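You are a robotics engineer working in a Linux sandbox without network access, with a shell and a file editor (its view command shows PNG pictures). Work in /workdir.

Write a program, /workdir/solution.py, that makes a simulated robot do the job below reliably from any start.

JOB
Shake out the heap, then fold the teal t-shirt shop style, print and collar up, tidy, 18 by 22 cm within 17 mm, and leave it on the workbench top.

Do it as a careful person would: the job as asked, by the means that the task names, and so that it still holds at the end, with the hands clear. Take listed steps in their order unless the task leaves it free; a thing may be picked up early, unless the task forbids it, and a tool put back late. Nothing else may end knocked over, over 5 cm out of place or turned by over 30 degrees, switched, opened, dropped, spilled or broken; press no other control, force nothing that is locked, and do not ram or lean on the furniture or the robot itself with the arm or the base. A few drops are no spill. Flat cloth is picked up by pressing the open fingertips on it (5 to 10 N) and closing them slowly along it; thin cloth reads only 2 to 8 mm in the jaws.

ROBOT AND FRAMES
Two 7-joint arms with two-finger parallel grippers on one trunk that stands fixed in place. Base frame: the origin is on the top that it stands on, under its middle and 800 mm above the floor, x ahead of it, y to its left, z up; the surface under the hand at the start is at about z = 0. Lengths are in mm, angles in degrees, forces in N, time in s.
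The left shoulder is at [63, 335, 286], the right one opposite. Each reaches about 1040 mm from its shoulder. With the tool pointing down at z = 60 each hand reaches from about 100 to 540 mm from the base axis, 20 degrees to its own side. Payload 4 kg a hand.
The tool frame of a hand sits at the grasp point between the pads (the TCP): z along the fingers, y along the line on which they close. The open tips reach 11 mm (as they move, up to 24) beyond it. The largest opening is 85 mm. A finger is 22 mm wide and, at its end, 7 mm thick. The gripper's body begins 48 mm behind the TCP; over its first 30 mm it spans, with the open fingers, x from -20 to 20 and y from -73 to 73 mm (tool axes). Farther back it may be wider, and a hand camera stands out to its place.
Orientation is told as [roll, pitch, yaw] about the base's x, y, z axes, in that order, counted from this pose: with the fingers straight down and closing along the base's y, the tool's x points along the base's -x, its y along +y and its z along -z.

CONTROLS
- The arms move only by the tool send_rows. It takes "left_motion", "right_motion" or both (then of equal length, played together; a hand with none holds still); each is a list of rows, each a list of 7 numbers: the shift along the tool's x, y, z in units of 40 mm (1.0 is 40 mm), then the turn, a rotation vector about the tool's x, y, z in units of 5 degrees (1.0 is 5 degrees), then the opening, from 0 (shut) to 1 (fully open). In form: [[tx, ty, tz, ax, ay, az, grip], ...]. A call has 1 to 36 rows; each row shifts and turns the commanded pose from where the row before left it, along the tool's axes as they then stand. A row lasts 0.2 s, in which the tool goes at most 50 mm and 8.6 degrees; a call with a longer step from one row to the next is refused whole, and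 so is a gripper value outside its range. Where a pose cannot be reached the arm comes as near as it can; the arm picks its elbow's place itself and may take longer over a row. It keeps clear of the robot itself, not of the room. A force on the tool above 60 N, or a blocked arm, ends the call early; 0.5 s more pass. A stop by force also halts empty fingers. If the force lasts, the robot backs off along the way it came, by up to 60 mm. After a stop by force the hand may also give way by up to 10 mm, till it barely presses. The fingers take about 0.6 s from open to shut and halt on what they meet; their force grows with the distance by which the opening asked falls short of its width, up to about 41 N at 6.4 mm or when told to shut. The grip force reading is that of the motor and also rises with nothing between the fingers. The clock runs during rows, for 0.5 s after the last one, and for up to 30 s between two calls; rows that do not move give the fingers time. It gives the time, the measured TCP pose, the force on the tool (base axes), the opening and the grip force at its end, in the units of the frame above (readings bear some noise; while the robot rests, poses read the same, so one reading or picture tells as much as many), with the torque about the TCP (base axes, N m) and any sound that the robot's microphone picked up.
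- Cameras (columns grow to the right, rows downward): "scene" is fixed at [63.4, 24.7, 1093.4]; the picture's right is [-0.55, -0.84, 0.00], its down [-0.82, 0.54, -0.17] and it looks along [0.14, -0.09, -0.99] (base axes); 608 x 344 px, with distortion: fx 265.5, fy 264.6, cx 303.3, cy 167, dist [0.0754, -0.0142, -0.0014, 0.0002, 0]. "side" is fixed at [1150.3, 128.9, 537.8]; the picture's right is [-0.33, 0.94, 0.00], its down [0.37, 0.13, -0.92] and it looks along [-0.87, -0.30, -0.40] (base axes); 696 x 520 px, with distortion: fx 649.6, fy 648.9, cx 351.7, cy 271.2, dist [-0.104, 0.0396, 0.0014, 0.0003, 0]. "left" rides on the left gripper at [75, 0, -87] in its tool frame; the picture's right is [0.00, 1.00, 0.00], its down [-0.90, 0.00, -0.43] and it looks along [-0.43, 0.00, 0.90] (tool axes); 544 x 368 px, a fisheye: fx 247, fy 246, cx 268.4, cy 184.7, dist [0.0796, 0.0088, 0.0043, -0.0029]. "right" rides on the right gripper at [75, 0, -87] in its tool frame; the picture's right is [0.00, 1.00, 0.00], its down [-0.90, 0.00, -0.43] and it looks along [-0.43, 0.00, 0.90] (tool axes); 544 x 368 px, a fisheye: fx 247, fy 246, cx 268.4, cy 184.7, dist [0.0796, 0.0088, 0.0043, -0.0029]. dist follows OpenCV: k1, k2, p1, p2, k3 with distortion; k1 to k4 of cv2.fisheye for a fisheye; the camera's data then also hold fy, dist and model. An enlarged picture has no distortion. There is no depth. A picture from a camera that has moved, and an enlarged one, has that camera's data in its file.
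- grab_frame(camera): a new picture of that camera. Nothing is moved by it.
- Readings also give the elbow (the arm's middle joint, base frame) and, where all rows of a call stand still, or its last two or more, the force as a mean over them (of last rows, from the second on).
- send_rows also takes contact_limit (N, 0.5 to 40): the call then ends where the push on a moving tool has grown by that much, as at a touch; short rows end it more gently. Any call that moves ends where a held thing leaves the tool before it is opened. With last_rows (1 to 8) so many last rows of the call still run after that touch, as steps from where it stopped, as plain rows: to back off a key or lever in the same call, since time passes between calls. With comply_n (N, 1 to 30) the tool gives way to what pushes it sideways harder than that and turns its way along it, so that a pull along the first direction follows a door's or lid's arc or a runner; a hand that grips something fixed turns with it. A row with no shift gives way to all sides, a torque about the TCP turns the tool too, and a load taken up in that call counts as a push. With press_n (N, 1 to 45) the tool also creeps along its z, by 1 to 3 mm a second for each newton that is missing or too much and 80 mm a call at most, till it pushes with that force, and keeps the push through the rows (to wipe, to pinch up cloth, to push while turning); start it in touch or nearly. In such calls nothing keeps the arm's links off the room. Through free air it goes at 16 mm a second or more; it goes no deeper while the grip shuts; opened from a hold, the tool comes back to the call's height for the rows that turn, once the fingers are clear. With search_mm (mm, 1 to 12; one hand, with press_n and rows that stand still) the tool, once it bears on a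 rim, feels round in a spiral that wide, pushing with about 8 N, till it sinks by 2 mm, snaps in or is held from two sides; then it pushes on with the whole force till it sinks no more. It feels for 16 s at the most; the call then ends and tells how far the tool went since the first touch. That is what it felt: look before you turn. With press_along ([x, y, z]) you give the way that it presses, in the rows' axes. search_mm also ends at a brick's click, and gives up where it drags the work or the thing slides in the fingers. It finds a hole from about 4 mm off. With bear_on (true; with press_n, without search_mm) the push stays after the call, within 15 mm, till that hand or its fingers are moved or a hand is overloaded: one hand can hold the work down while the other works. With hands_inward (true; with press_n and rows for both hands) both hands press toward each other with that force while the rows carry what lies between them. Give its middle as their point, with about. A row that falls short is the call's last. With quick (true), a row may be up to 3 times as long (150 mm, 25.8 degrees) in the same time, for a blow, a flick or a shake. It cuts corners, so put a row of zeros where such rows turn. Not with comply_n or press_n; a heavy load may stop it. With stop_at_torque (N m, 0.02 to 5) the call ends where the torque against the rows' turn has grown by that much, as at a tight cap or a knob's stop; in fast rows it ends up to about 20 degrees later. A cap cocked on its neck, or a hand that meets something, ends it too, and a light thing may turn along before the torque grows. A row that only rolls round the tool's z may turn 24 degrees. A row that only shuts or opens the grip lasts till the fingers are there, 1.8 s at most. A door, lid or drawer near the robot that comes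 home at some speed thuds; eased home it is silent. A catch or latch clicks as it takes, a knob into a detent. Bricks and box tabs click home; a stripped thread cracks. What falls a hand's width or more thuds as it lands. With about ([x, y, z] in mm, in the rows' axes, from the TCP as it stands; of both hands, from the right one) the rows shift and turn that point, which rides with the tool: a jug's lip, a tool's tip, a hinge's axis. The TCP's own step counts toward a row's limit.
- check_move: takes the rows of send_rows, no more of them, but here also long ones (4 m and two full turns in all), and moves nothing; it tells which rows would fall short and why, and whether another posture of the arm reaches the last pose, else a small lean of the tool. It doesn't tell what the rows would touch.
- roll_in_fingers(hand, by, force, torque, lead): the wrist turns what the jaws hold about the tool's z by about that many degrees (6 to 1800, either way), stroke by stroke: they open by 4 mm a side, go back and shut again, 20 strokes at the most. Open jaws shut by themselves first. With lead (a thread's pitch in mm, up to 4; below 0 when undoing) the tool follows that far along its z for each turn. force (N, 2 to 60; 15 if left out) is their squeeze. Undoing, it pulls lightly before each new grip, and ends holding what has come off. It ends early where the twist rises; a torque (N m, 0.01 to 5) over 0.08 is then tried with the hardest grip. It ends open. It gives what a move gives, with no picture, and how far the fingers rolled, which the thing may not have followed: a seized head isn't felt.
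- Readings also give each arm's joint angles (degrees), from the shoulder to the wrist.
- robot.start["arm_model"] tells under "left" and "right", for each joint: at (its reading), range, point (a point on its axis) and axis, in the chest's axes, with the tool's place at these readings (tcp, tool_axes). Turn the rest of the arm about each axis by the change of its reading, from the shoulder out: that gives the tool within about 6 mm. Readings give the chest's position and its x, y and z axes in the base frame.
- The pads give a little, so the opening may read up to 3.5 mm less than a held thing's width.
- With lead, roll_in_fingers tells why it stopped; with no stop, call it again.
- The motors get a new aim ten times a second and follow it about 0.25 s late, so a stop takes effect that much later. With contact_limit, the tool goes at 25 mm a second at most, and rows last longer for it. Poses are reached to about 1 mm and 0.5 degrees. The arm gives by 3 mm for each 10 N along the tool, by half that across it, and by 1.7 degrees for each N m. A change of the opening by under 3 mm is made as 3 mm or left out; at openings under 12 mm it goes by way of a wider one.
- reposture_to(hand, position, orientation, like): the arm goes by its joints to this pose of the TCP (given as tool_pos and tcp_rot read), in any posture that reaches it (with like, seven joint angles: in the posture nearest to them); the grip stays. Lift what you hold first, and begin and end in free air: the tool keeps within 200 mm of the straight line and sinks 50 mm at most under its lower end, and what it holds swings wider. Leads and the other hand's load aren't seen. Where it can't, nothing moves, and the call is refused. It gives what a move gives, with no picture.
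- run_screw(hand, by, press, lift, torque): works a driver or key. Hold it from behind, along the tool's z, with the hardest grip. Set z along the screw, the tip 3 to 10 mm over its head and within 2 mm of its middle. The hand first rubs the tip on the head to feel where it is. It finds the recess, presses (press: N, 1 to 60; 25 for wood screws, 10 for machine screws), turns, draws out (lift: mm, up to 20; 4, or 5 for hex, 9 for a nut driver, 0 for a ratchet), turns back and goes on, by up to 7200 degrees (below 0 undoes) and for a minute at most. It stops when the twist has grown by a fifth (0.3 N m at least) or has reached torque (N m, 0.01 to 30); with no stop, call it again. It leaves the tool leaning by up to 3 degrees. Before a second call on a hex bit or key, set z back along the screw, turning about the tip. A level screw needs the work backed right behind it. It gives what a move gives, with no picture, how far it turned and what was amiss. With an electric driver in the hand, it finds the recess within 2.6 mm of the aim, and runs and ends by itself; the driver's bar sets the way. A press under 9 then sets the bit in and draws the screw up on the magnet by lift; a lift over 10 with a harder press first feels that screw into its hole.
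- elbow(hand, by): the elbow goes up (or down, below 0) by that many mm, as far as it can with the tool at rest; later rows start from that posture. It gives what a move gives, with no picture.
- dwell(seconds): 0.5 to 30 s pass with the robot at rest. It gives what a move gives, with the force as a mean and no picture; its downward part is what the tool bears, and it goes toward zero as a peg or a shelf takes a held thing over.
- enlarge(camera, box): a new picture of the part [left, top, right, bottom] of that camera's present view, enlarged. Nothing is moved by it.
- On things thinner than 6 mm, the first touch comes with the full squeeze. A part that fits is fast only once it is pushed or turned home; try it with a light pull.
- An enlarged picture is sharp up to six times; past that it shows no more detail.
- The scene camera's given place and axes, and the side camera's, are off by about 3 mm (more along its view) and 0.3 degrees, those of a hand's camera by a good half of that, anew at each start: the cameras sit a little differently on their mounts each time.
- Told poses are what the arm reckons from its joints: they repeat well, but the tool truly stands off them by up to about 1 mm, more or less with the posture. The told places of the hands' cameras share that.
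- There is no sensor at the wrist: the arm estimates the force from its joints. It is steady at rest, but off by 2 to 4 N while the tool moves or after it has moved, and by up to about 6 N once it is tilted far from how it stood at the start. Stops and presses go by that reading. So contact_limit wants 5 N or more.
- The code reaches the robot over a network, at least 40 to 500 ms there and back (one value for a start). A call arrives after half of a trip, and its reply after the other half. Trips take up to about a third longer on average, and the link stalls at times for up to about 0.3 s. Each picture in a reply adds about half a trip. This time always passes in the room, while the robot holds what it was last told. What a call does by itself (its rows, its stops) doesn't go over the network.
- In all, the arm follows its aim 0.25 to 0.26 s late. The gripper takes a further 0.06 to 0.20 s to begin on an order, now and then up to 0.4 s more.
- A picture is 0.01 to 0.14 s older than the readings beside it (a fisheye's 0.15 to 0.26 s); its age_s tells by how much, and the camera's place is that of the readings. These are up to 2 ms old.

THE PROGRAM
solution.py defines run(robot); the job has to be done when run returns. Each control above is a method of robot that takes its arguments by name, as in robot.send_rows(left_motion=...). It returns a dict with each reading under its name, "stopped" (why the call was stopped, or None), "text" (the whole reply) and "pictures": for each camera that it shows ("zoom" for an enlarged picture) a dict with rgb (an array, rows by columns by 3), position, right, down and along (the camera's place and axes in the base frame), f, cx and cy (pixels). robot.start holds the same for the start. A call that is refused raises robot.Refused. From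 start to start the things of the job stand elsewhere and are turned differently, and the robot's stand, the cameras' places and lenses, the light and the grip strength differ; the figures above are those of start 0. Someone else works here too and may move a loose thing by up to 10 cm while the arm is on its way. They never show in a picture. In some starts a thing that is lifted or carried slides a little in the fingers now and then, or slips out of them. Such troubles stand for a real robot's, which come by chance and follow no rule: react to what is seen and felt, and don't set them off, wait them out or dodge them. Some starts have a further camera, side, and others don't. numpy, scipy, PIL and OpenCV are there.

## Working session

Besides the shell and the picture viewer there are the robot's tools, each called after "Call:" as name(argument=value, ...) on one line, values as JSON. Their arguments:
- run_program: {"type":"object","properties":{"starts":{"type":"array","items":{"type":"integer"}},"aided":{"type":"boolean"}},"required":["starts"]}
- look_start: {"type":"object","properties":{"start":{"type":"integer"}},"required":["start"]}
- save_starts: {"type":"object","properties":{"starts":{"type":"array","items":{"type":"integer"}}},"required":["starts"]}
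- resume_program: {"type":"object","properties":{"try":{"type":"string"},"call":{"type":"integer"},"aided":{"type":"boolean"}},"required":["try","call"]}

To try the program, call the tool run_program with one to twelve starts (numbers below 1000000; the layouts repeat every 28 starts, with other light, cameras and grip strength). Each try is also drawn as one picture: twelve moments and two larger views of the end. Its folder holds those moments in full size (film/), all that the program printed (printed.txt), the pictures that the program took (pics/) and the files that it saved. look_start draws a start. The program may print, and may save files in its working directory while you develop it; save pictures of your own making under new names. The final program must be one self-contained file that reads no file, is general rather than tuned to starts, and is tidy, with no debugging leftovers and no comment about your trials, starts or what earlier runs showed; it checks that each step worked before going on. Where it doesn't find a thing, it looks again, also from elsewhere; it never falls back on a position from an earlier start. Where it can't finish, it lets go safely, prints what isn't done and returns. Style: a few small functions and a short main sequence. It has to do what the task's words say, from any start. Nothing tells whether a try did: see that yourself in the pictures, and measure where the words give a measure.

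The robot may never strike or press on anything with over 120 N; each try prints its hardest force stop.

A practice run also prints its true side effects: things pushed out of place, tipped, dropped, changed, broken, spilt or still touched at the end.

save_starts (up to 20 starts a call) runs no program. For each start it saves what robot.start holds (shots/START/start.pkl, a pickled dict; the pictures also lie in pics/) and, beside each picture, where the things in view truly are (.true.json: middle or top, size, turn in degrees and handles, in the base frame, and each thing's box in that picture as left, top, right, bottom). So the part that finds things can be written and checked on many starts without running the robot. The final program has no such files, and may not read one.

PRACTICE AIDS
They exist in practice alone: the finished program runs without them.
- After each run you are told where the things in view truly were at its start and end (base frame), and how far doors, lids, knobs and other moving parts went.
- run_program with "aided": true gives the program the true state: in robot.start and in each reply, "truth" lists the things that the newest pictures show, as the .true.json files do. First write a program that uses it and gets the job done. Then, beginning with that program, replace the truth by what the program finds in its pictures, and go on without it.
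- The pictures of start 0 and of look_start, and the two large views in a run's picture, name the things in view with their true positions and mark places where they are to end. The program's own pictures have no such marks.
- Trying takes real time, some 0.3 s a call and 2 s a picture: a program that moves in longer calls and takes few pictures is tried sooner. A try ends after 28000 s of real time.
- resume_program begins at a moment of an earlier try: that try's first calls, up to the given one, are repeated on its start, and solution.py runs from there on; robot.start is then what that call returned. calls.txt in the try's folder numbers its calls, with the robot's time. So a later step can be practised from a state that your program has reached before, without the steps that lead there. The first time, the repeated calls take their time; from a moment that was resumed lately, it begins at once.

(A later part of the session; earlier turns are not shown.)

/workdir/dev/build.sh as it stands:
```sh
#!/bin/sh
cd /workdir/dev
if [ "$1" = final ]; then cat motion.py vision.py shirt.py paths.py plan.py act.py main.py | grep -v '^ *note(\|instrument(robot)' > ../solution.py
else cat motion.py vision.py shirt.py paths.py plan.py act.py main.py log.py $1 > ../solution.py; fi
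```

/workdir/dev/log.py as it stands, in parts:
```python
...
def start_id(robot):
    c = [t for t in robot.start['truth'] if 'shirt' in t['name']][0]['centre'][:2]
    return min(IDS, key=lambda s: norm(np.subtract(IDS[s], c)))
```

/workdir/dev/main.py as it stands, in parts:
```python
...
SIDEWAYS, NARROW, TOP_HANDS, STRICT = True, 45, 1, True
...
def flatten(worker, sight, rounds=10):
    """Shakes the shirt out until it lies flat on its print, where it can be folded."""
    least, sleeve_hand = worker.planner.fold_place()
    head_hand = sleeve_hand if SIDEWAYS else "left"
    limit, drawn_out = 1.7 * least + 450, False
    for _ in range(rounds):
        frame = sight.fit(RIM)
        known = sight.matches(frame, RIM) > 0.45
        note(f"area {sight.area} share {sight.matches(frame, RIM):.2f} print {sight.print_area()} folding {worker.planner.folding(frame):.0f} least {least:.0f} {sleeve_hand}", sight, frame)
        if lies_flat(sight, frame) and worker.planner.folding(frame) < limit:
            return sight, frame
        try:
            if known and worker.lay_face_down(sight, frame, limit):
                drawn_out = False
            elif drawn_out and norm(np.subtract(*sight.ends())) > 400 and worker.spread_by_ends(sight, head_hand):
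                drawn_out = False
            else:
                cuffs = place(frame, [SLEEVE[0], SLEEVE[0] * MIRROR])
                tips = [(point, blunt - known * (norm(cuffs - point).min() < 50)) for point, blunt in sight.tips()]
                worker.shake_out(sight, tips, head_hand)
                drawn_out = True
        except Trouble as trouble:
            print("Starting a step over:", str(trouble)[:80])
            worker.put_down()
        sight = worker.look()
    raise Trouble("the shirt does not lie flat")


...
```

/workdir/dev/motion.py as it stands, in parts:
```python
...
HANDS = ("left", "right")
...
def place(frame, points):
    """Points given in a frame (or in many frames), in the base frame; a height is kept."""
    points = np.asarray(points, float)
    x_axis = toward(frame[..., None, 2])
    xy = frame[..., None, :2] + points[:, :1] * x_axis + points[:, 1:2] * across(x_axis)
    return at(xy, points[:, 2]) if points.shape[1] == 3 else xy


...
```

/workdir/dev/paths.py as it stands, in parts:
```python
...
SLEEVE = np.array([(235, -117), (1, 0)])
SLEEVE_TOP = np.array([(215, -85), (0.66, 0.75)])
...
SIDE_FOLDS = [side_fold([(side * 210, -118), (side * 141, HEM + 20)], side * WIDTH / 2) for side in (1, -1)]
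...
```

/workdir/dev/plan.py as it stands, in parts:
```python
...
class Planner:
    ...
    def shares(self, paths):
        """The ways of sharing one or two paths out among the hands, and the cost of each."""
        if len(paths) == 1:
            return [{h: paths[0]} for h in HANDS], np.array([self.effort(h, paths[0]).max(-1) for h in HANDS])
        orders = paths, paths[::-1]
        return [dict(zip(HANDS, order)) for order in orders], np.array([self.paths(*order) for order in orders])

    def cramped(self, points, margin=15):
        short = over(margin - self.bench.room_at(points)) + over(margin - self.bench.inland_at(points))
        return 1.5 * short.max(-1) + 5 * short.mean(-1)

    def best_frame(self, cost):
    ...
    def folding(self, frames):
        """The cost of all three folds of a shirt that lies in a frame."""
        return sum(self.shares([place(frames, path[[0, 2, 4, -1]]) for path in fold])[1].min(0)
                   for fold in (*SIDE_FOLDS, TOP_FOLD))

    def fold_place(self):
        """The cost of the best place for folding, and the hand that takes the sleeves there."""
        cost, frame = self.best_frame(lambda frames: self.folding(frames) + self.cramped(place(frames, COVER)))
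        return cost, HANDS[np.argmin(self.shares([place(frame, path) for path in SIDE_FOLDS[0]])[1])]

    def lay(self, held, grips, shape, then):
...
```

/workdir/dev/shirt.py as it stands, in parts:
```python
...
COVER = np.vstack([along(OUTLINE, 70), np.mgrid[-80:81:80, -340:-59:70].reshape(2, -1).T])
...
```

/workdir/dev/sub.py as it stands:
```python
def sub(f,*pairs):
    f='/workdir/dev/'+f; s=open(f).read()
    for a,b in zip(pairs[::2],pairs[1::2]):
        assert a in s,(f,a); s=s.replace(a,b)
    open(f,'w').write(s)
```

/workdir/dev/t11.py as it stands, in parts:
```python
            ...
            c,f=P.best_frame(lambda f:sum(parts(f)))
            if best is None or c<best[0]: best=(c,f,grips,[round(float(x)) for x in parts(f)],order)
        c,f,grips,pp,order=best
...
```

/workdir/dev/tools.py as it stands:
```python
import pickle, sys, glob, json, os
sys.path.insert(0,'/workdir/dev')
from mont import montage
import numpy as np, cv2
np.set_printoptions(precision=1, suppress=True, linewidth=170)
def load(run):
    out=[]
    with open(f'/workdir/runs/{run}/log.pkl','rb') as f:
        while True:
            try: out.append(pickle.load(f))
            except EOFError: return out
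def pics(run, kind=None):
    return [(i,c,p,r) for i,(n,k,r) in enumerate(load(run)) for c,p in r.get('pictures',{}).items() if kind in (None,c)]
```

View /workdir/v/a.png

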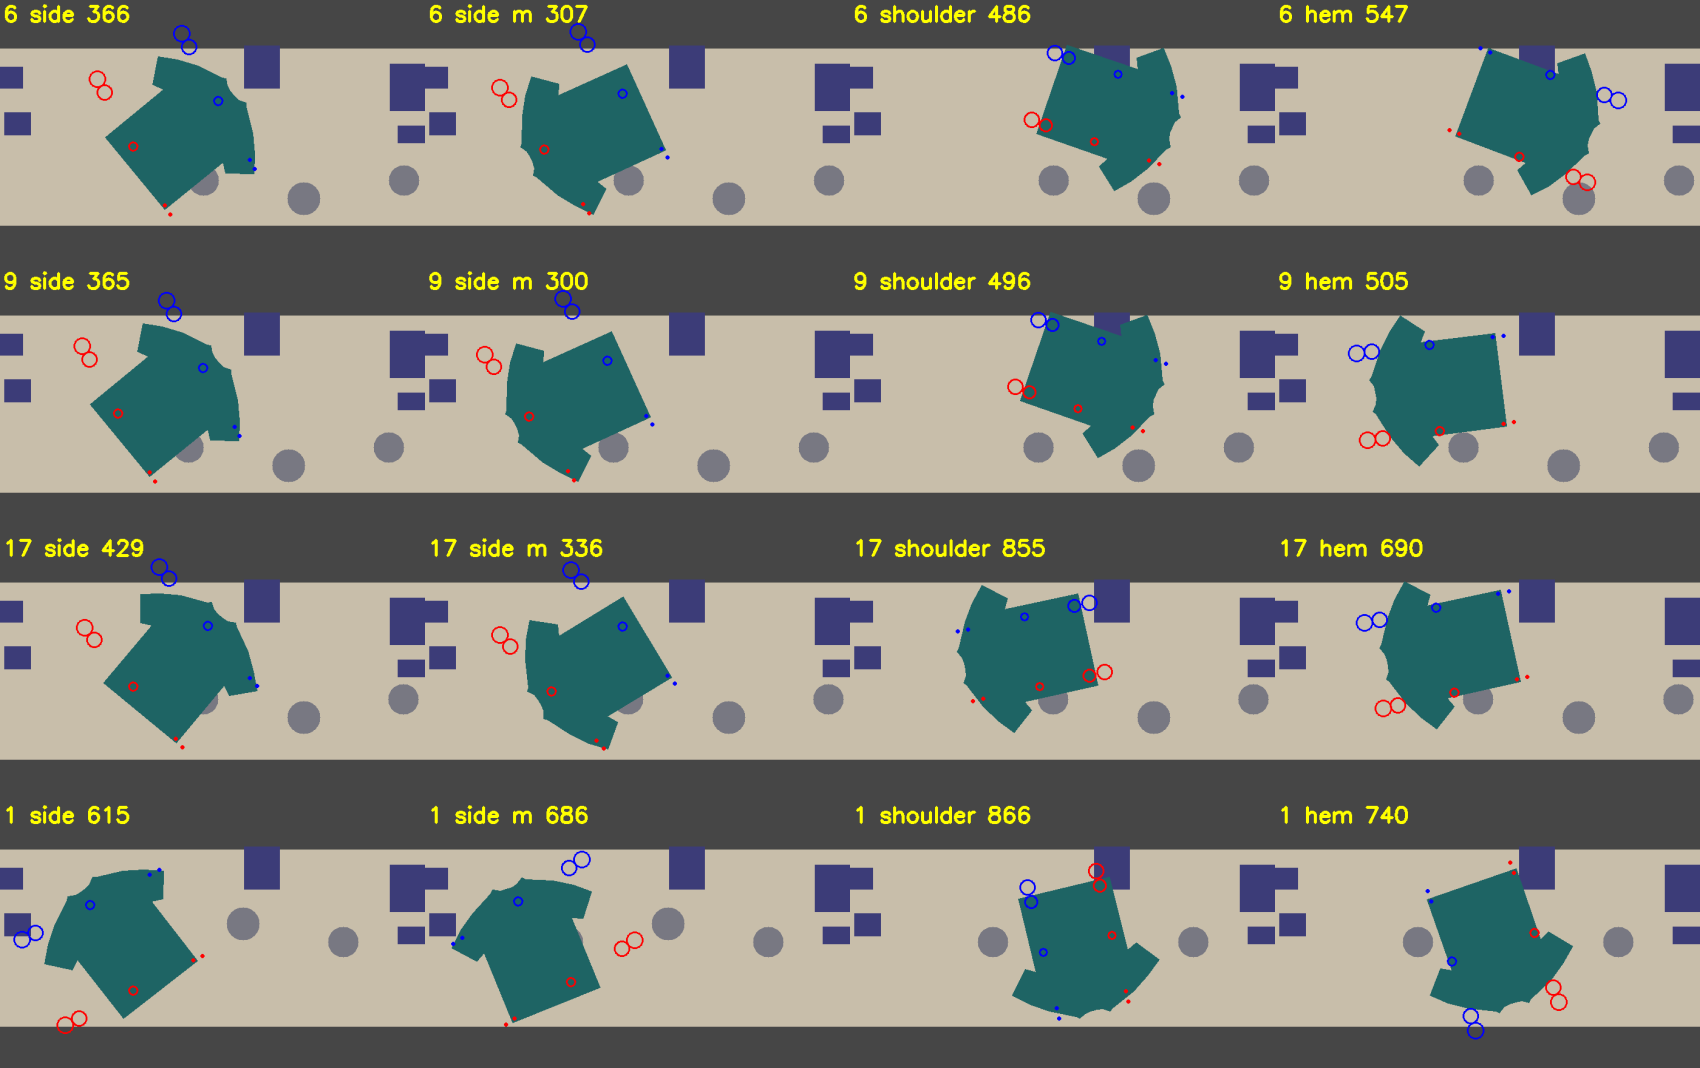

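```bash
cd /workdir; sed -i "s/            if best is None or c<best\[0\]/            print('      ',name,order,round(c))\n            if best is None or c<best[0]/" dev/t11.py; rm -f v/a.png; python3 dev/t11.py 0 4 2 16
```

```text
0 least 6 [[-619.0, -45.0], [-218.0, -162.0]]
       side [0, 1] 255
       side [1, 0] 60
   side [1, 0] 60 [26, 0, 34] [[-378.0, 111.0], [-398.0, -307.0]]
       side m [0, 1] 181
       side m [1, 0] 335
   side m [0, 1] 181 [141, 2, 38] [[-217.0, -226.0], [-519.0, 63.0]]
       shoulder [0, 1] 166
       shoulder [1, 0] 36
   shoulder [1, 0] 36 [21, 2, 13] [[-588.0, -59.0], [-186.0, -176.0]]
       hem [0, 1] 169
       hem [1, 0] 20
   hem [1, 0] 20 [16, 0, 5] [[-622.0, -53.0], [-218.0, -161.0]]
4 least 72 [[-631.0, -81.0], [-216.0, -130.0]]
       side [0, 1] 257
       side [1, 0] 218
   side [1, 0] 218 [27, 54, 136] [[-453.0, 131.0], [-511.0, -283.0]]
       side m [0, 1] 172
       side m [1, 0] 340
   side m [0, 1] 172 [42, 25, 106] [[-572.0, -322.0], [-436.0, 73.0]]
       shoulder [0, 1] 243
       shoulder [1, 0] 106
   shoulder [1, 0] 106 [34, 2, 70] [[-640.0, -73.0], [-234.0, -172.0]]
       hem [0, 1] 239
       hem [1, 0] 138
   hem [1, 0] 138 [70, 16, 53] [[-640.0, -84.0], [-225.0, -135.0]]
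2 least 3 [[116.0, -68.0], [-290.0, -167.0]]
       side [0, 1] 341
       side [1, 0] 155
   side [1, 0] 155 [129, 0, 26] [[-252.0, -260.0], [-0.0, 74.0]]
       side m [0, 1] 59
       side m [1, 0] 265
   side m [0, 1] 59 [26, 0, 33] [[-139.0, 102.0], [-139.0, -316.0]]
       shoulder [0, 1] 107
       shoulder [1, 0] 37
   shoulder [1, 0] 37 [22, 0, 15] [[57.0, -65.0], [-347.0, -173.0]]
       hem [0, 1] 158
       hem [1, 0] 24
   hem [1, 0] 24 [17, 0, 7] [[93.0, -28.0], [-302.0, -164.0]]
16 least 0 [[-570.0, -88.0], [-166.0, 21.0]]
       side [0, 1] 294
       side [1, 0] 93
   side [1, 0] 93 [71, 0, 22] [[-307.0, 136.0], [-463.0, -252.0]]
       side m [0, 1] 53
       side m [1, 0] 227
   side m [0, 1] 53 [26, 0, 27] [[-290.0, -243.0], [-290.0, 175.0]]
       shoulder [0, 1] 52
       shoulder [1, 0] 26
   shoulder [1, 0] 26 [21, 0, 6] [[-511.0, -79.0], [-109.0, 38.0]]
       hem [0, 1] 129
       hem [1, 0] 20
   hem [1, 0] 20 [16, 0, 5] [[-522.0, -96.0], [-118.0, 12.0]]
```

View /workdir/v/a.png

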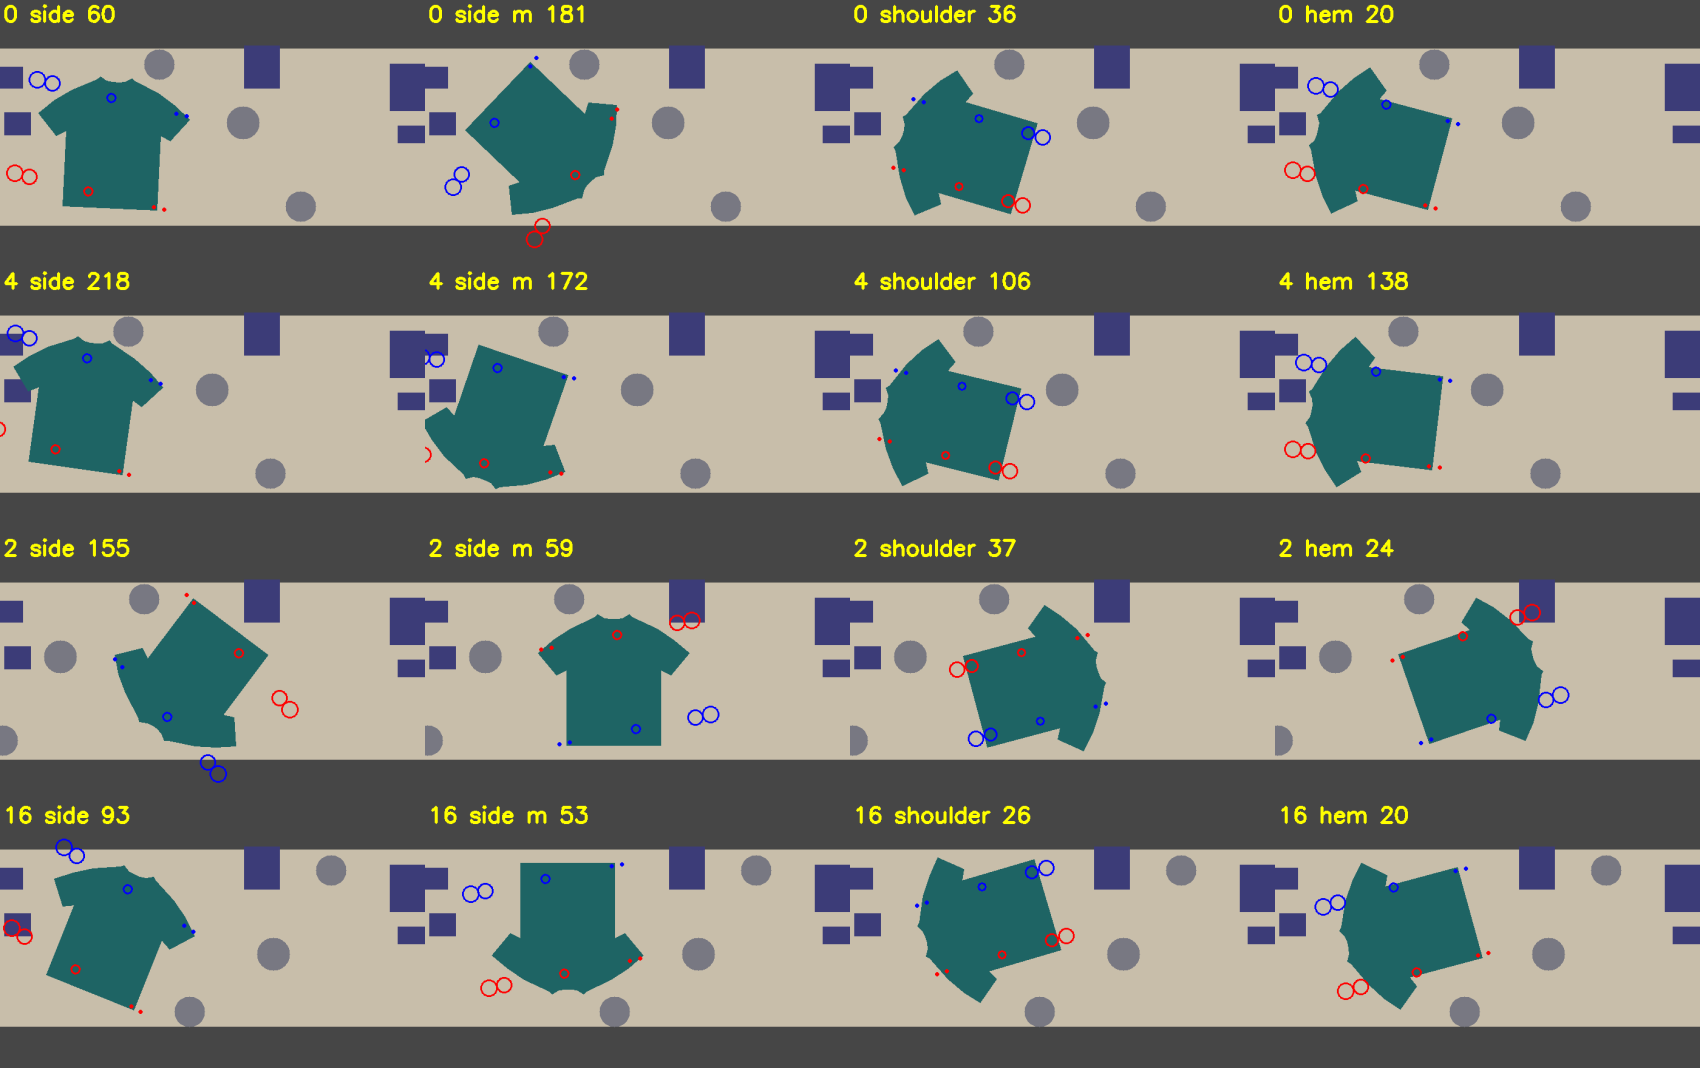

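```bash
cd /workdir; cat dev/sub.py; python3 - <<'EOF'
import sys; sys.path.insert(0,'dev')
from sub import sub
sub('main.py','''    least, sleeve_hand = worker.planner.fold_place()
    head_hand = sleeve_hand if SIDEWAYS else "left"
''','''    least = worker.planner.fold_place()
    head_hand = "right" if SIDEWAYS else "left"
''',' least {least:.0f} {sleeve_hand}"',' least {least:.0f}"')
sub('plan.py','''        """The cost of the best place for folding, and the hand that takes the sleeves there."""
        cost, frame = self.best_frame(lambda frames: self.folding(frames) + self.cramped(place(frames, COVER)))
        return cost, HANDS[np.argmin(self.shares([place(frame, path) for path in SIDE_FOLDS[0]])[1])]
''','''        """The cost of the best place for folding."""
        return self.best_frame(lambda frames: self.folding(frames) + self.cramped(place(frames, COVER)))[0]
''')
EOF
dev/build.sh x0.py; rm -f v/a.png; V=1 python3 dev/mock.py 0 4 2 16 6 17 2>&1 | grep -v 'body\|area' | cut -c1-200
```

```text
def sub(f,*pairs):
    f='/workdir/dev/'+f; s=open(f).read()
    for a,b in zip(pairs[::2],pairs[1::2]):
        assert a in s,(f,a); s=s.replace(a,b)
    open(f,'w').write(s)
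  0 tip [];  lay 20 [];  lay 74 [];  folds [];size [182. 221.] fill 0.98

0: sim 168 cpu 19
NOTE #46 t=70.0 plans [(494, [[118.0, -39.0], [-122.0, -40.0]]), (268, [[204.0, -95.0], [145.0, -406.0]]), (103, [[145.0, -406.0], [204.0, -95.0]])] limit 461
NOTE #62 t=101.5 fold cost 14 from [[233.0, -113.0], [141.0, -401.0]] to [[-44.0, -113.0], [48.0, -401.0]]
NOTE #76 t=123.8 rect [341. 433.] low [-249. -420.] high [92. 13.] fill 0.74
NOTE #76 t=123.8 fold cost 40 from [[-234.0, -114.0], [-140.0, -399.0]] to [[48.0, -114.0], [-46.0, -399.0]]
NOTE #90 t=146.3 rect [182. 433.] low [ -91. -420.] high [91. 13.] fill 0.97
NOTE #90 t=146.3 fold cost 77 from [[-2.0, -17.0]] to [[-2.0, -415.0]]
NOTE #103 t=168.3 rect [182. 221.] fill 0.98 print 7116

  4 tip ['r strain 0 j7 173 z 266'];  lay 70 [];  lay 215 [];  folds [];size [182. 221.] fill 0.98

4: sim 169 cpu 18
NOTE #46 t=71.0 plans [(725, [[116.0, -39.0], [-115.0, -38.0]]), (215, [[144.0, -409.0], [201.0, -95.0]])] limit 573
NOTE #62 t=101.9 fold cost 27 from [[233.0, -116.0], [140.0, -399.0]] to [[-44.0, -116.0], [49.0, -399.0]]
NOTE #76 t=124.2 rect [339. 432.] low [-247. -419.] high [91. 13.] fill 0.75
NOTE #76 t=124.2 fold cost 80 from [[-232.0, -116.0], [-140.0, -396.0]] to [[46.0, -116.0], [-46.0, -396.0]]
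NOTE #90 t=147.1 rect [182. 433.] low [ -91. -420.] high [91. 13.] fill 0.96
NOTE #90 t=147.1 fold cost 73 from [[-4.0, -17.0]] to [[-4.0, -415.0]]
NOTE #103 t=169.1 rect [182. 221.] fill 0.98 print 7100

  2 tip ['l strain 0 j7 181 z 302'];  lay 34 [];  lay 70 [];  folds [];size [180. 220.] fill 0.99

2: sim 171 cpu 19
NOTE #52 t=75.5 plans [(506, [[-113.0, -37.0], [115.0, -39.0]]), (379, [[115.0, -39.0], [-113.0, -37.0]]), (163, [[145.0, -407.0], [205.0, -98.0]])] limit 455
NOTE #68 t=104.2 fold cost 44 from [[233.0, -115.0], [141.0, -400.0]] to [[-44.0, -115.0], [48.0, -400.0]]
NOTE #82 t=126.9 rect [341. 432.] low [-247. -420.] high [94. 13.] fill 0.75
NOTE #82 t=126.9 fold cost 6 from [[-232.0, -117.0], [-140.0, -394.0]] to [[51.0, -117.0], [-42.0, -394.0]]
NOTE #96 t=149.4 rect [180. 432.] low [ -90. -419.] high [90. 13.] fill 0.96
NOTE #96 t=149.4 fold cost 1 from [[1.0, -17.0]] to [[1.0, -415.0]]
NOTE #109 t=171.4 rect [180. 220.] fill 0.99 print 7076

  16 tip [];  lay 16 [];  lay 69 [];  folds [];size [182. 221.] fill 0.99

16: sim 165 cpu 16
NOTE #46 t=68.6 plans [(381, [[115.0, -38.0], [-115.0, -37.0]]), (109, [[145.0, -407.0], [207.0, -100.0]])] limit 450
NOTE #62 t=98.1 fold cost 10 from [[233.0, -115.0], [141.0, -395.0]] to [[-44.0, -115.0], [48.0, -395.0]]
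NOTE #76 t=121.2 rect [338. 433.] low [-247. -420.] high [91. 13.] fill 0.75
NOTE #76 t=121.2 fold cost 71 from [[-232.0, -116.0], [-141.0, -396.0]] to [[45.0, -116.0], [-46.0, -396.0]]
NOTE #90 t=143.5 rect [183. 433.] low [ -92. -420.] high [92. 13.] fill 0.96
NOTE #90 t=143.5 fold cost 0 from [[0.0, -18.0]] to [[0.0, -414.0]]
NOTE #103 t=165.5 rect [182. 221.] fill 0.99 print 7092

  6 tip [];  lay 70 [];  lay 351 [];  folds [];size [183. 219.] fill 0.99

6: sim 170 cpu 16
NOTE #45 t=69.4 plans [(749, [[115.0, -39.0], [-117.0, -40.0]]), (406, [[143.0, -407.0], [207.0, -98.0]])] limit 663
NOTE #67 t=103.4 fold cost 125 from [[233.0, -118.0], [140.0, -399.0]] to [[-44.0, -118.0], [49.0, -399.0]]
NOTE #81 t=125.5 rect [338. 432.] low [-247. -420.] high [91. 12.] fill 0.75
NOTE #81 t=125.5 fold cost 117 from [[-232.0, -117.0], [-139.0, -395.0]] to [[45.0, -117.0], [-48.0, -395.0]]
NOTE #95 t=148.0 rect [183. 432.] low [ -92. -419.] high [92. 13.] fill 0.97
NOTE #95 t=148.0 fold cost 19 from [[-5.0, -18.0]] to [[-5.0, -414.0]]
NOTE #108 t=169.8 rect [183. 219.] fill 0.99 print 7124

  17 tip [];  lay 132 [];  lay 413 [];  folds [];size [183. 220.] fill 0.95

17: sim 179 cpu 14
NOTE #45 t=68.8 plans [(1337, [[114.0, -38.0], [-111.0, -36.0]]), (464, [[144.0, -408.0], [203.0, -95.0]])] limit 746
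NOTE #67 t=102.4 fold cost 116 from [[234.0, -115.0], [142.0, -398.0]] to [[-45.0, -115.0], [47.0, -398.0]]
NOTE #81 t=124.7 rect [337. 433.] low [-246. -419.] high [91. 14.] fill 0.74
NOTE #81 t=124.7 fold cost 151 from [[-231.0, -117.0], [-140.0, -397.0]] to [[44.0, -117.0], [-47.0, -397.0]]
NOTE #101 t=151.9 rect [183. 433.] low [ -91. -420.] high [91. 13.] fill 0.95
NOTE #101 t=151.9 fold cost 119 from [[-2.0, -18.0]] to [[-2.0, -414.0]]
NOTE #120 t=178.6 rect [183. 220.] fill 0.95 print 7100
```

View /workdir/v/a.png

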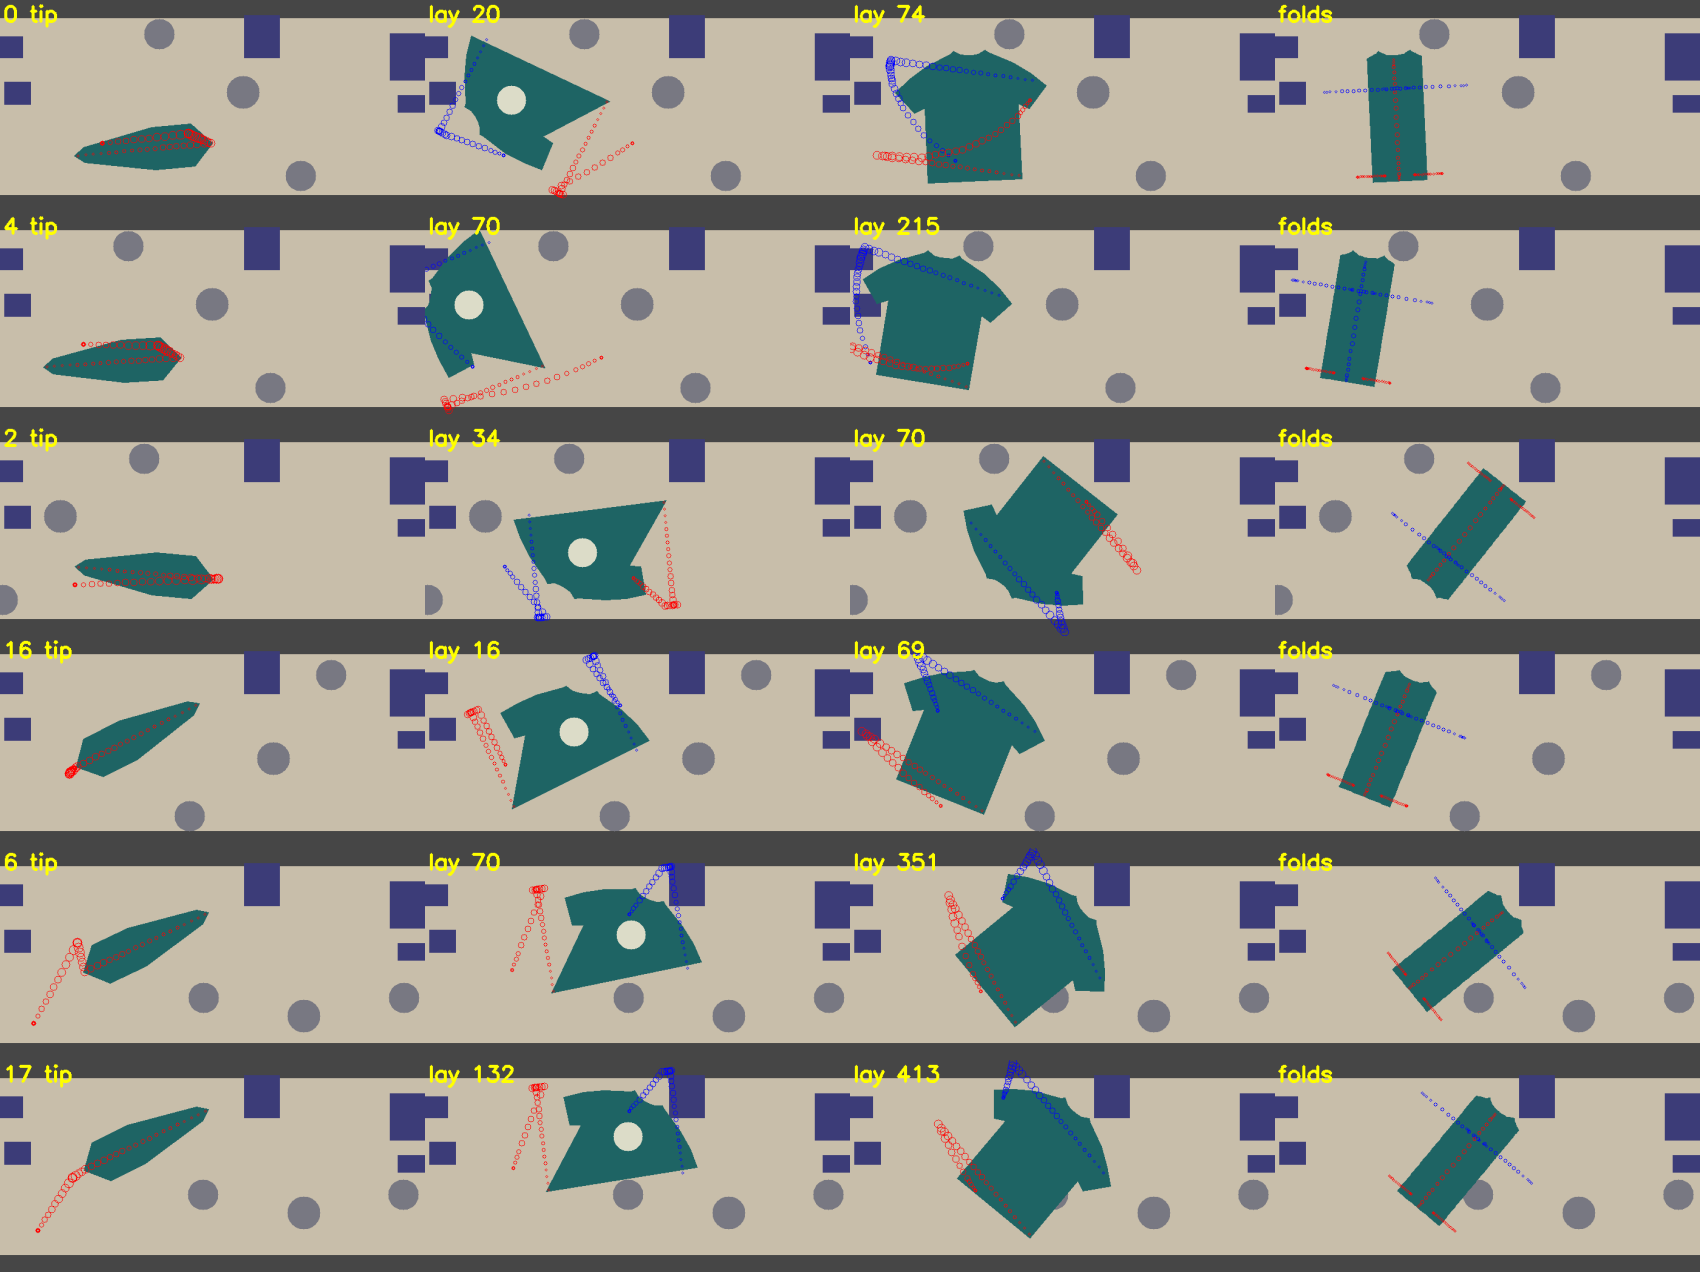

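```bash
cd /workdir; cat > dev/x3.py <<'EOF'
def variant(robot):
    global SIDEWAYS, NARROW, TOP_HANDS, STRICT, SIDE_HOLD, ROUNDS
    s = start_id(robot)
    CUFF = np.array([(219, -151), (0.77, -0.64)]); SEAM = np.array([(150, -39), (0.55, 0.83)])
    STRICT, ROUNDS = False, 5
    SIDEWAYS, SIDE_HOLD, NARROW, TOP_HANDS = {
        0: (True, SLEEVE_TOP, 0, 1), 3: (True, SLEEVE, 0, 1), 5: (True, SEAM, 0, 1), 12: (False, SLEEVE_TOP, 45, 1), 13: (False, SLEEVE_TOP, 45, 2),
        4: (True, SLEEVE_TOP, 0, 1), 7: (True, CUFF, 0, 1), 10: (False, SLEEVE_TOP, 45, 1), 6: (True, SLEEVE_TOP, 0, 1), 9: (True, SLEEVE, 0, 1),
        16: (True, SLEEVE, 0, 2), 2: (False, SLEEVE_TOP, 25, 2)}.get(s, (True, SLEEVE_TOP, 0, 1))
    print('variant', s, SIDEWAYS, SIDE_HOLD[0], NARROW, TOP_HANDS)
EOF
dev/build.sh x3.py; python3 dev/mock.py 3 5 13 7 2>&1 | cut -c1-200
```

```text
variant 3 True [ 235 -117] 0 1
  3 tip ['r strain 0 j7 -173 z 293'];  lay 21 [];  lay 75 [];  folds [];size [182. 221.] fill 0.99

3: sim 168 cpu 15
variant 5 True [150. -39.] 0 1
  5 tip [];  lay 20 [];  lay 125 [];  folds [];size [180. 221.] fill 0.99

5: sim 165 cpu 17
variant 13 False [215. -85.] 45 2
  13 tip [];  lay 13 [];  lay 61 [];  folds [];size [180. 221.] fill 0.99

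13: sim 168 cpu 19
variant 7 True [ 219. -151.] 0 1
  7 tip [];  lay 56 [];  lay 231 [];  folds [];size [182. 221.] fill 0.99

7: sim 169 cpu 18
```

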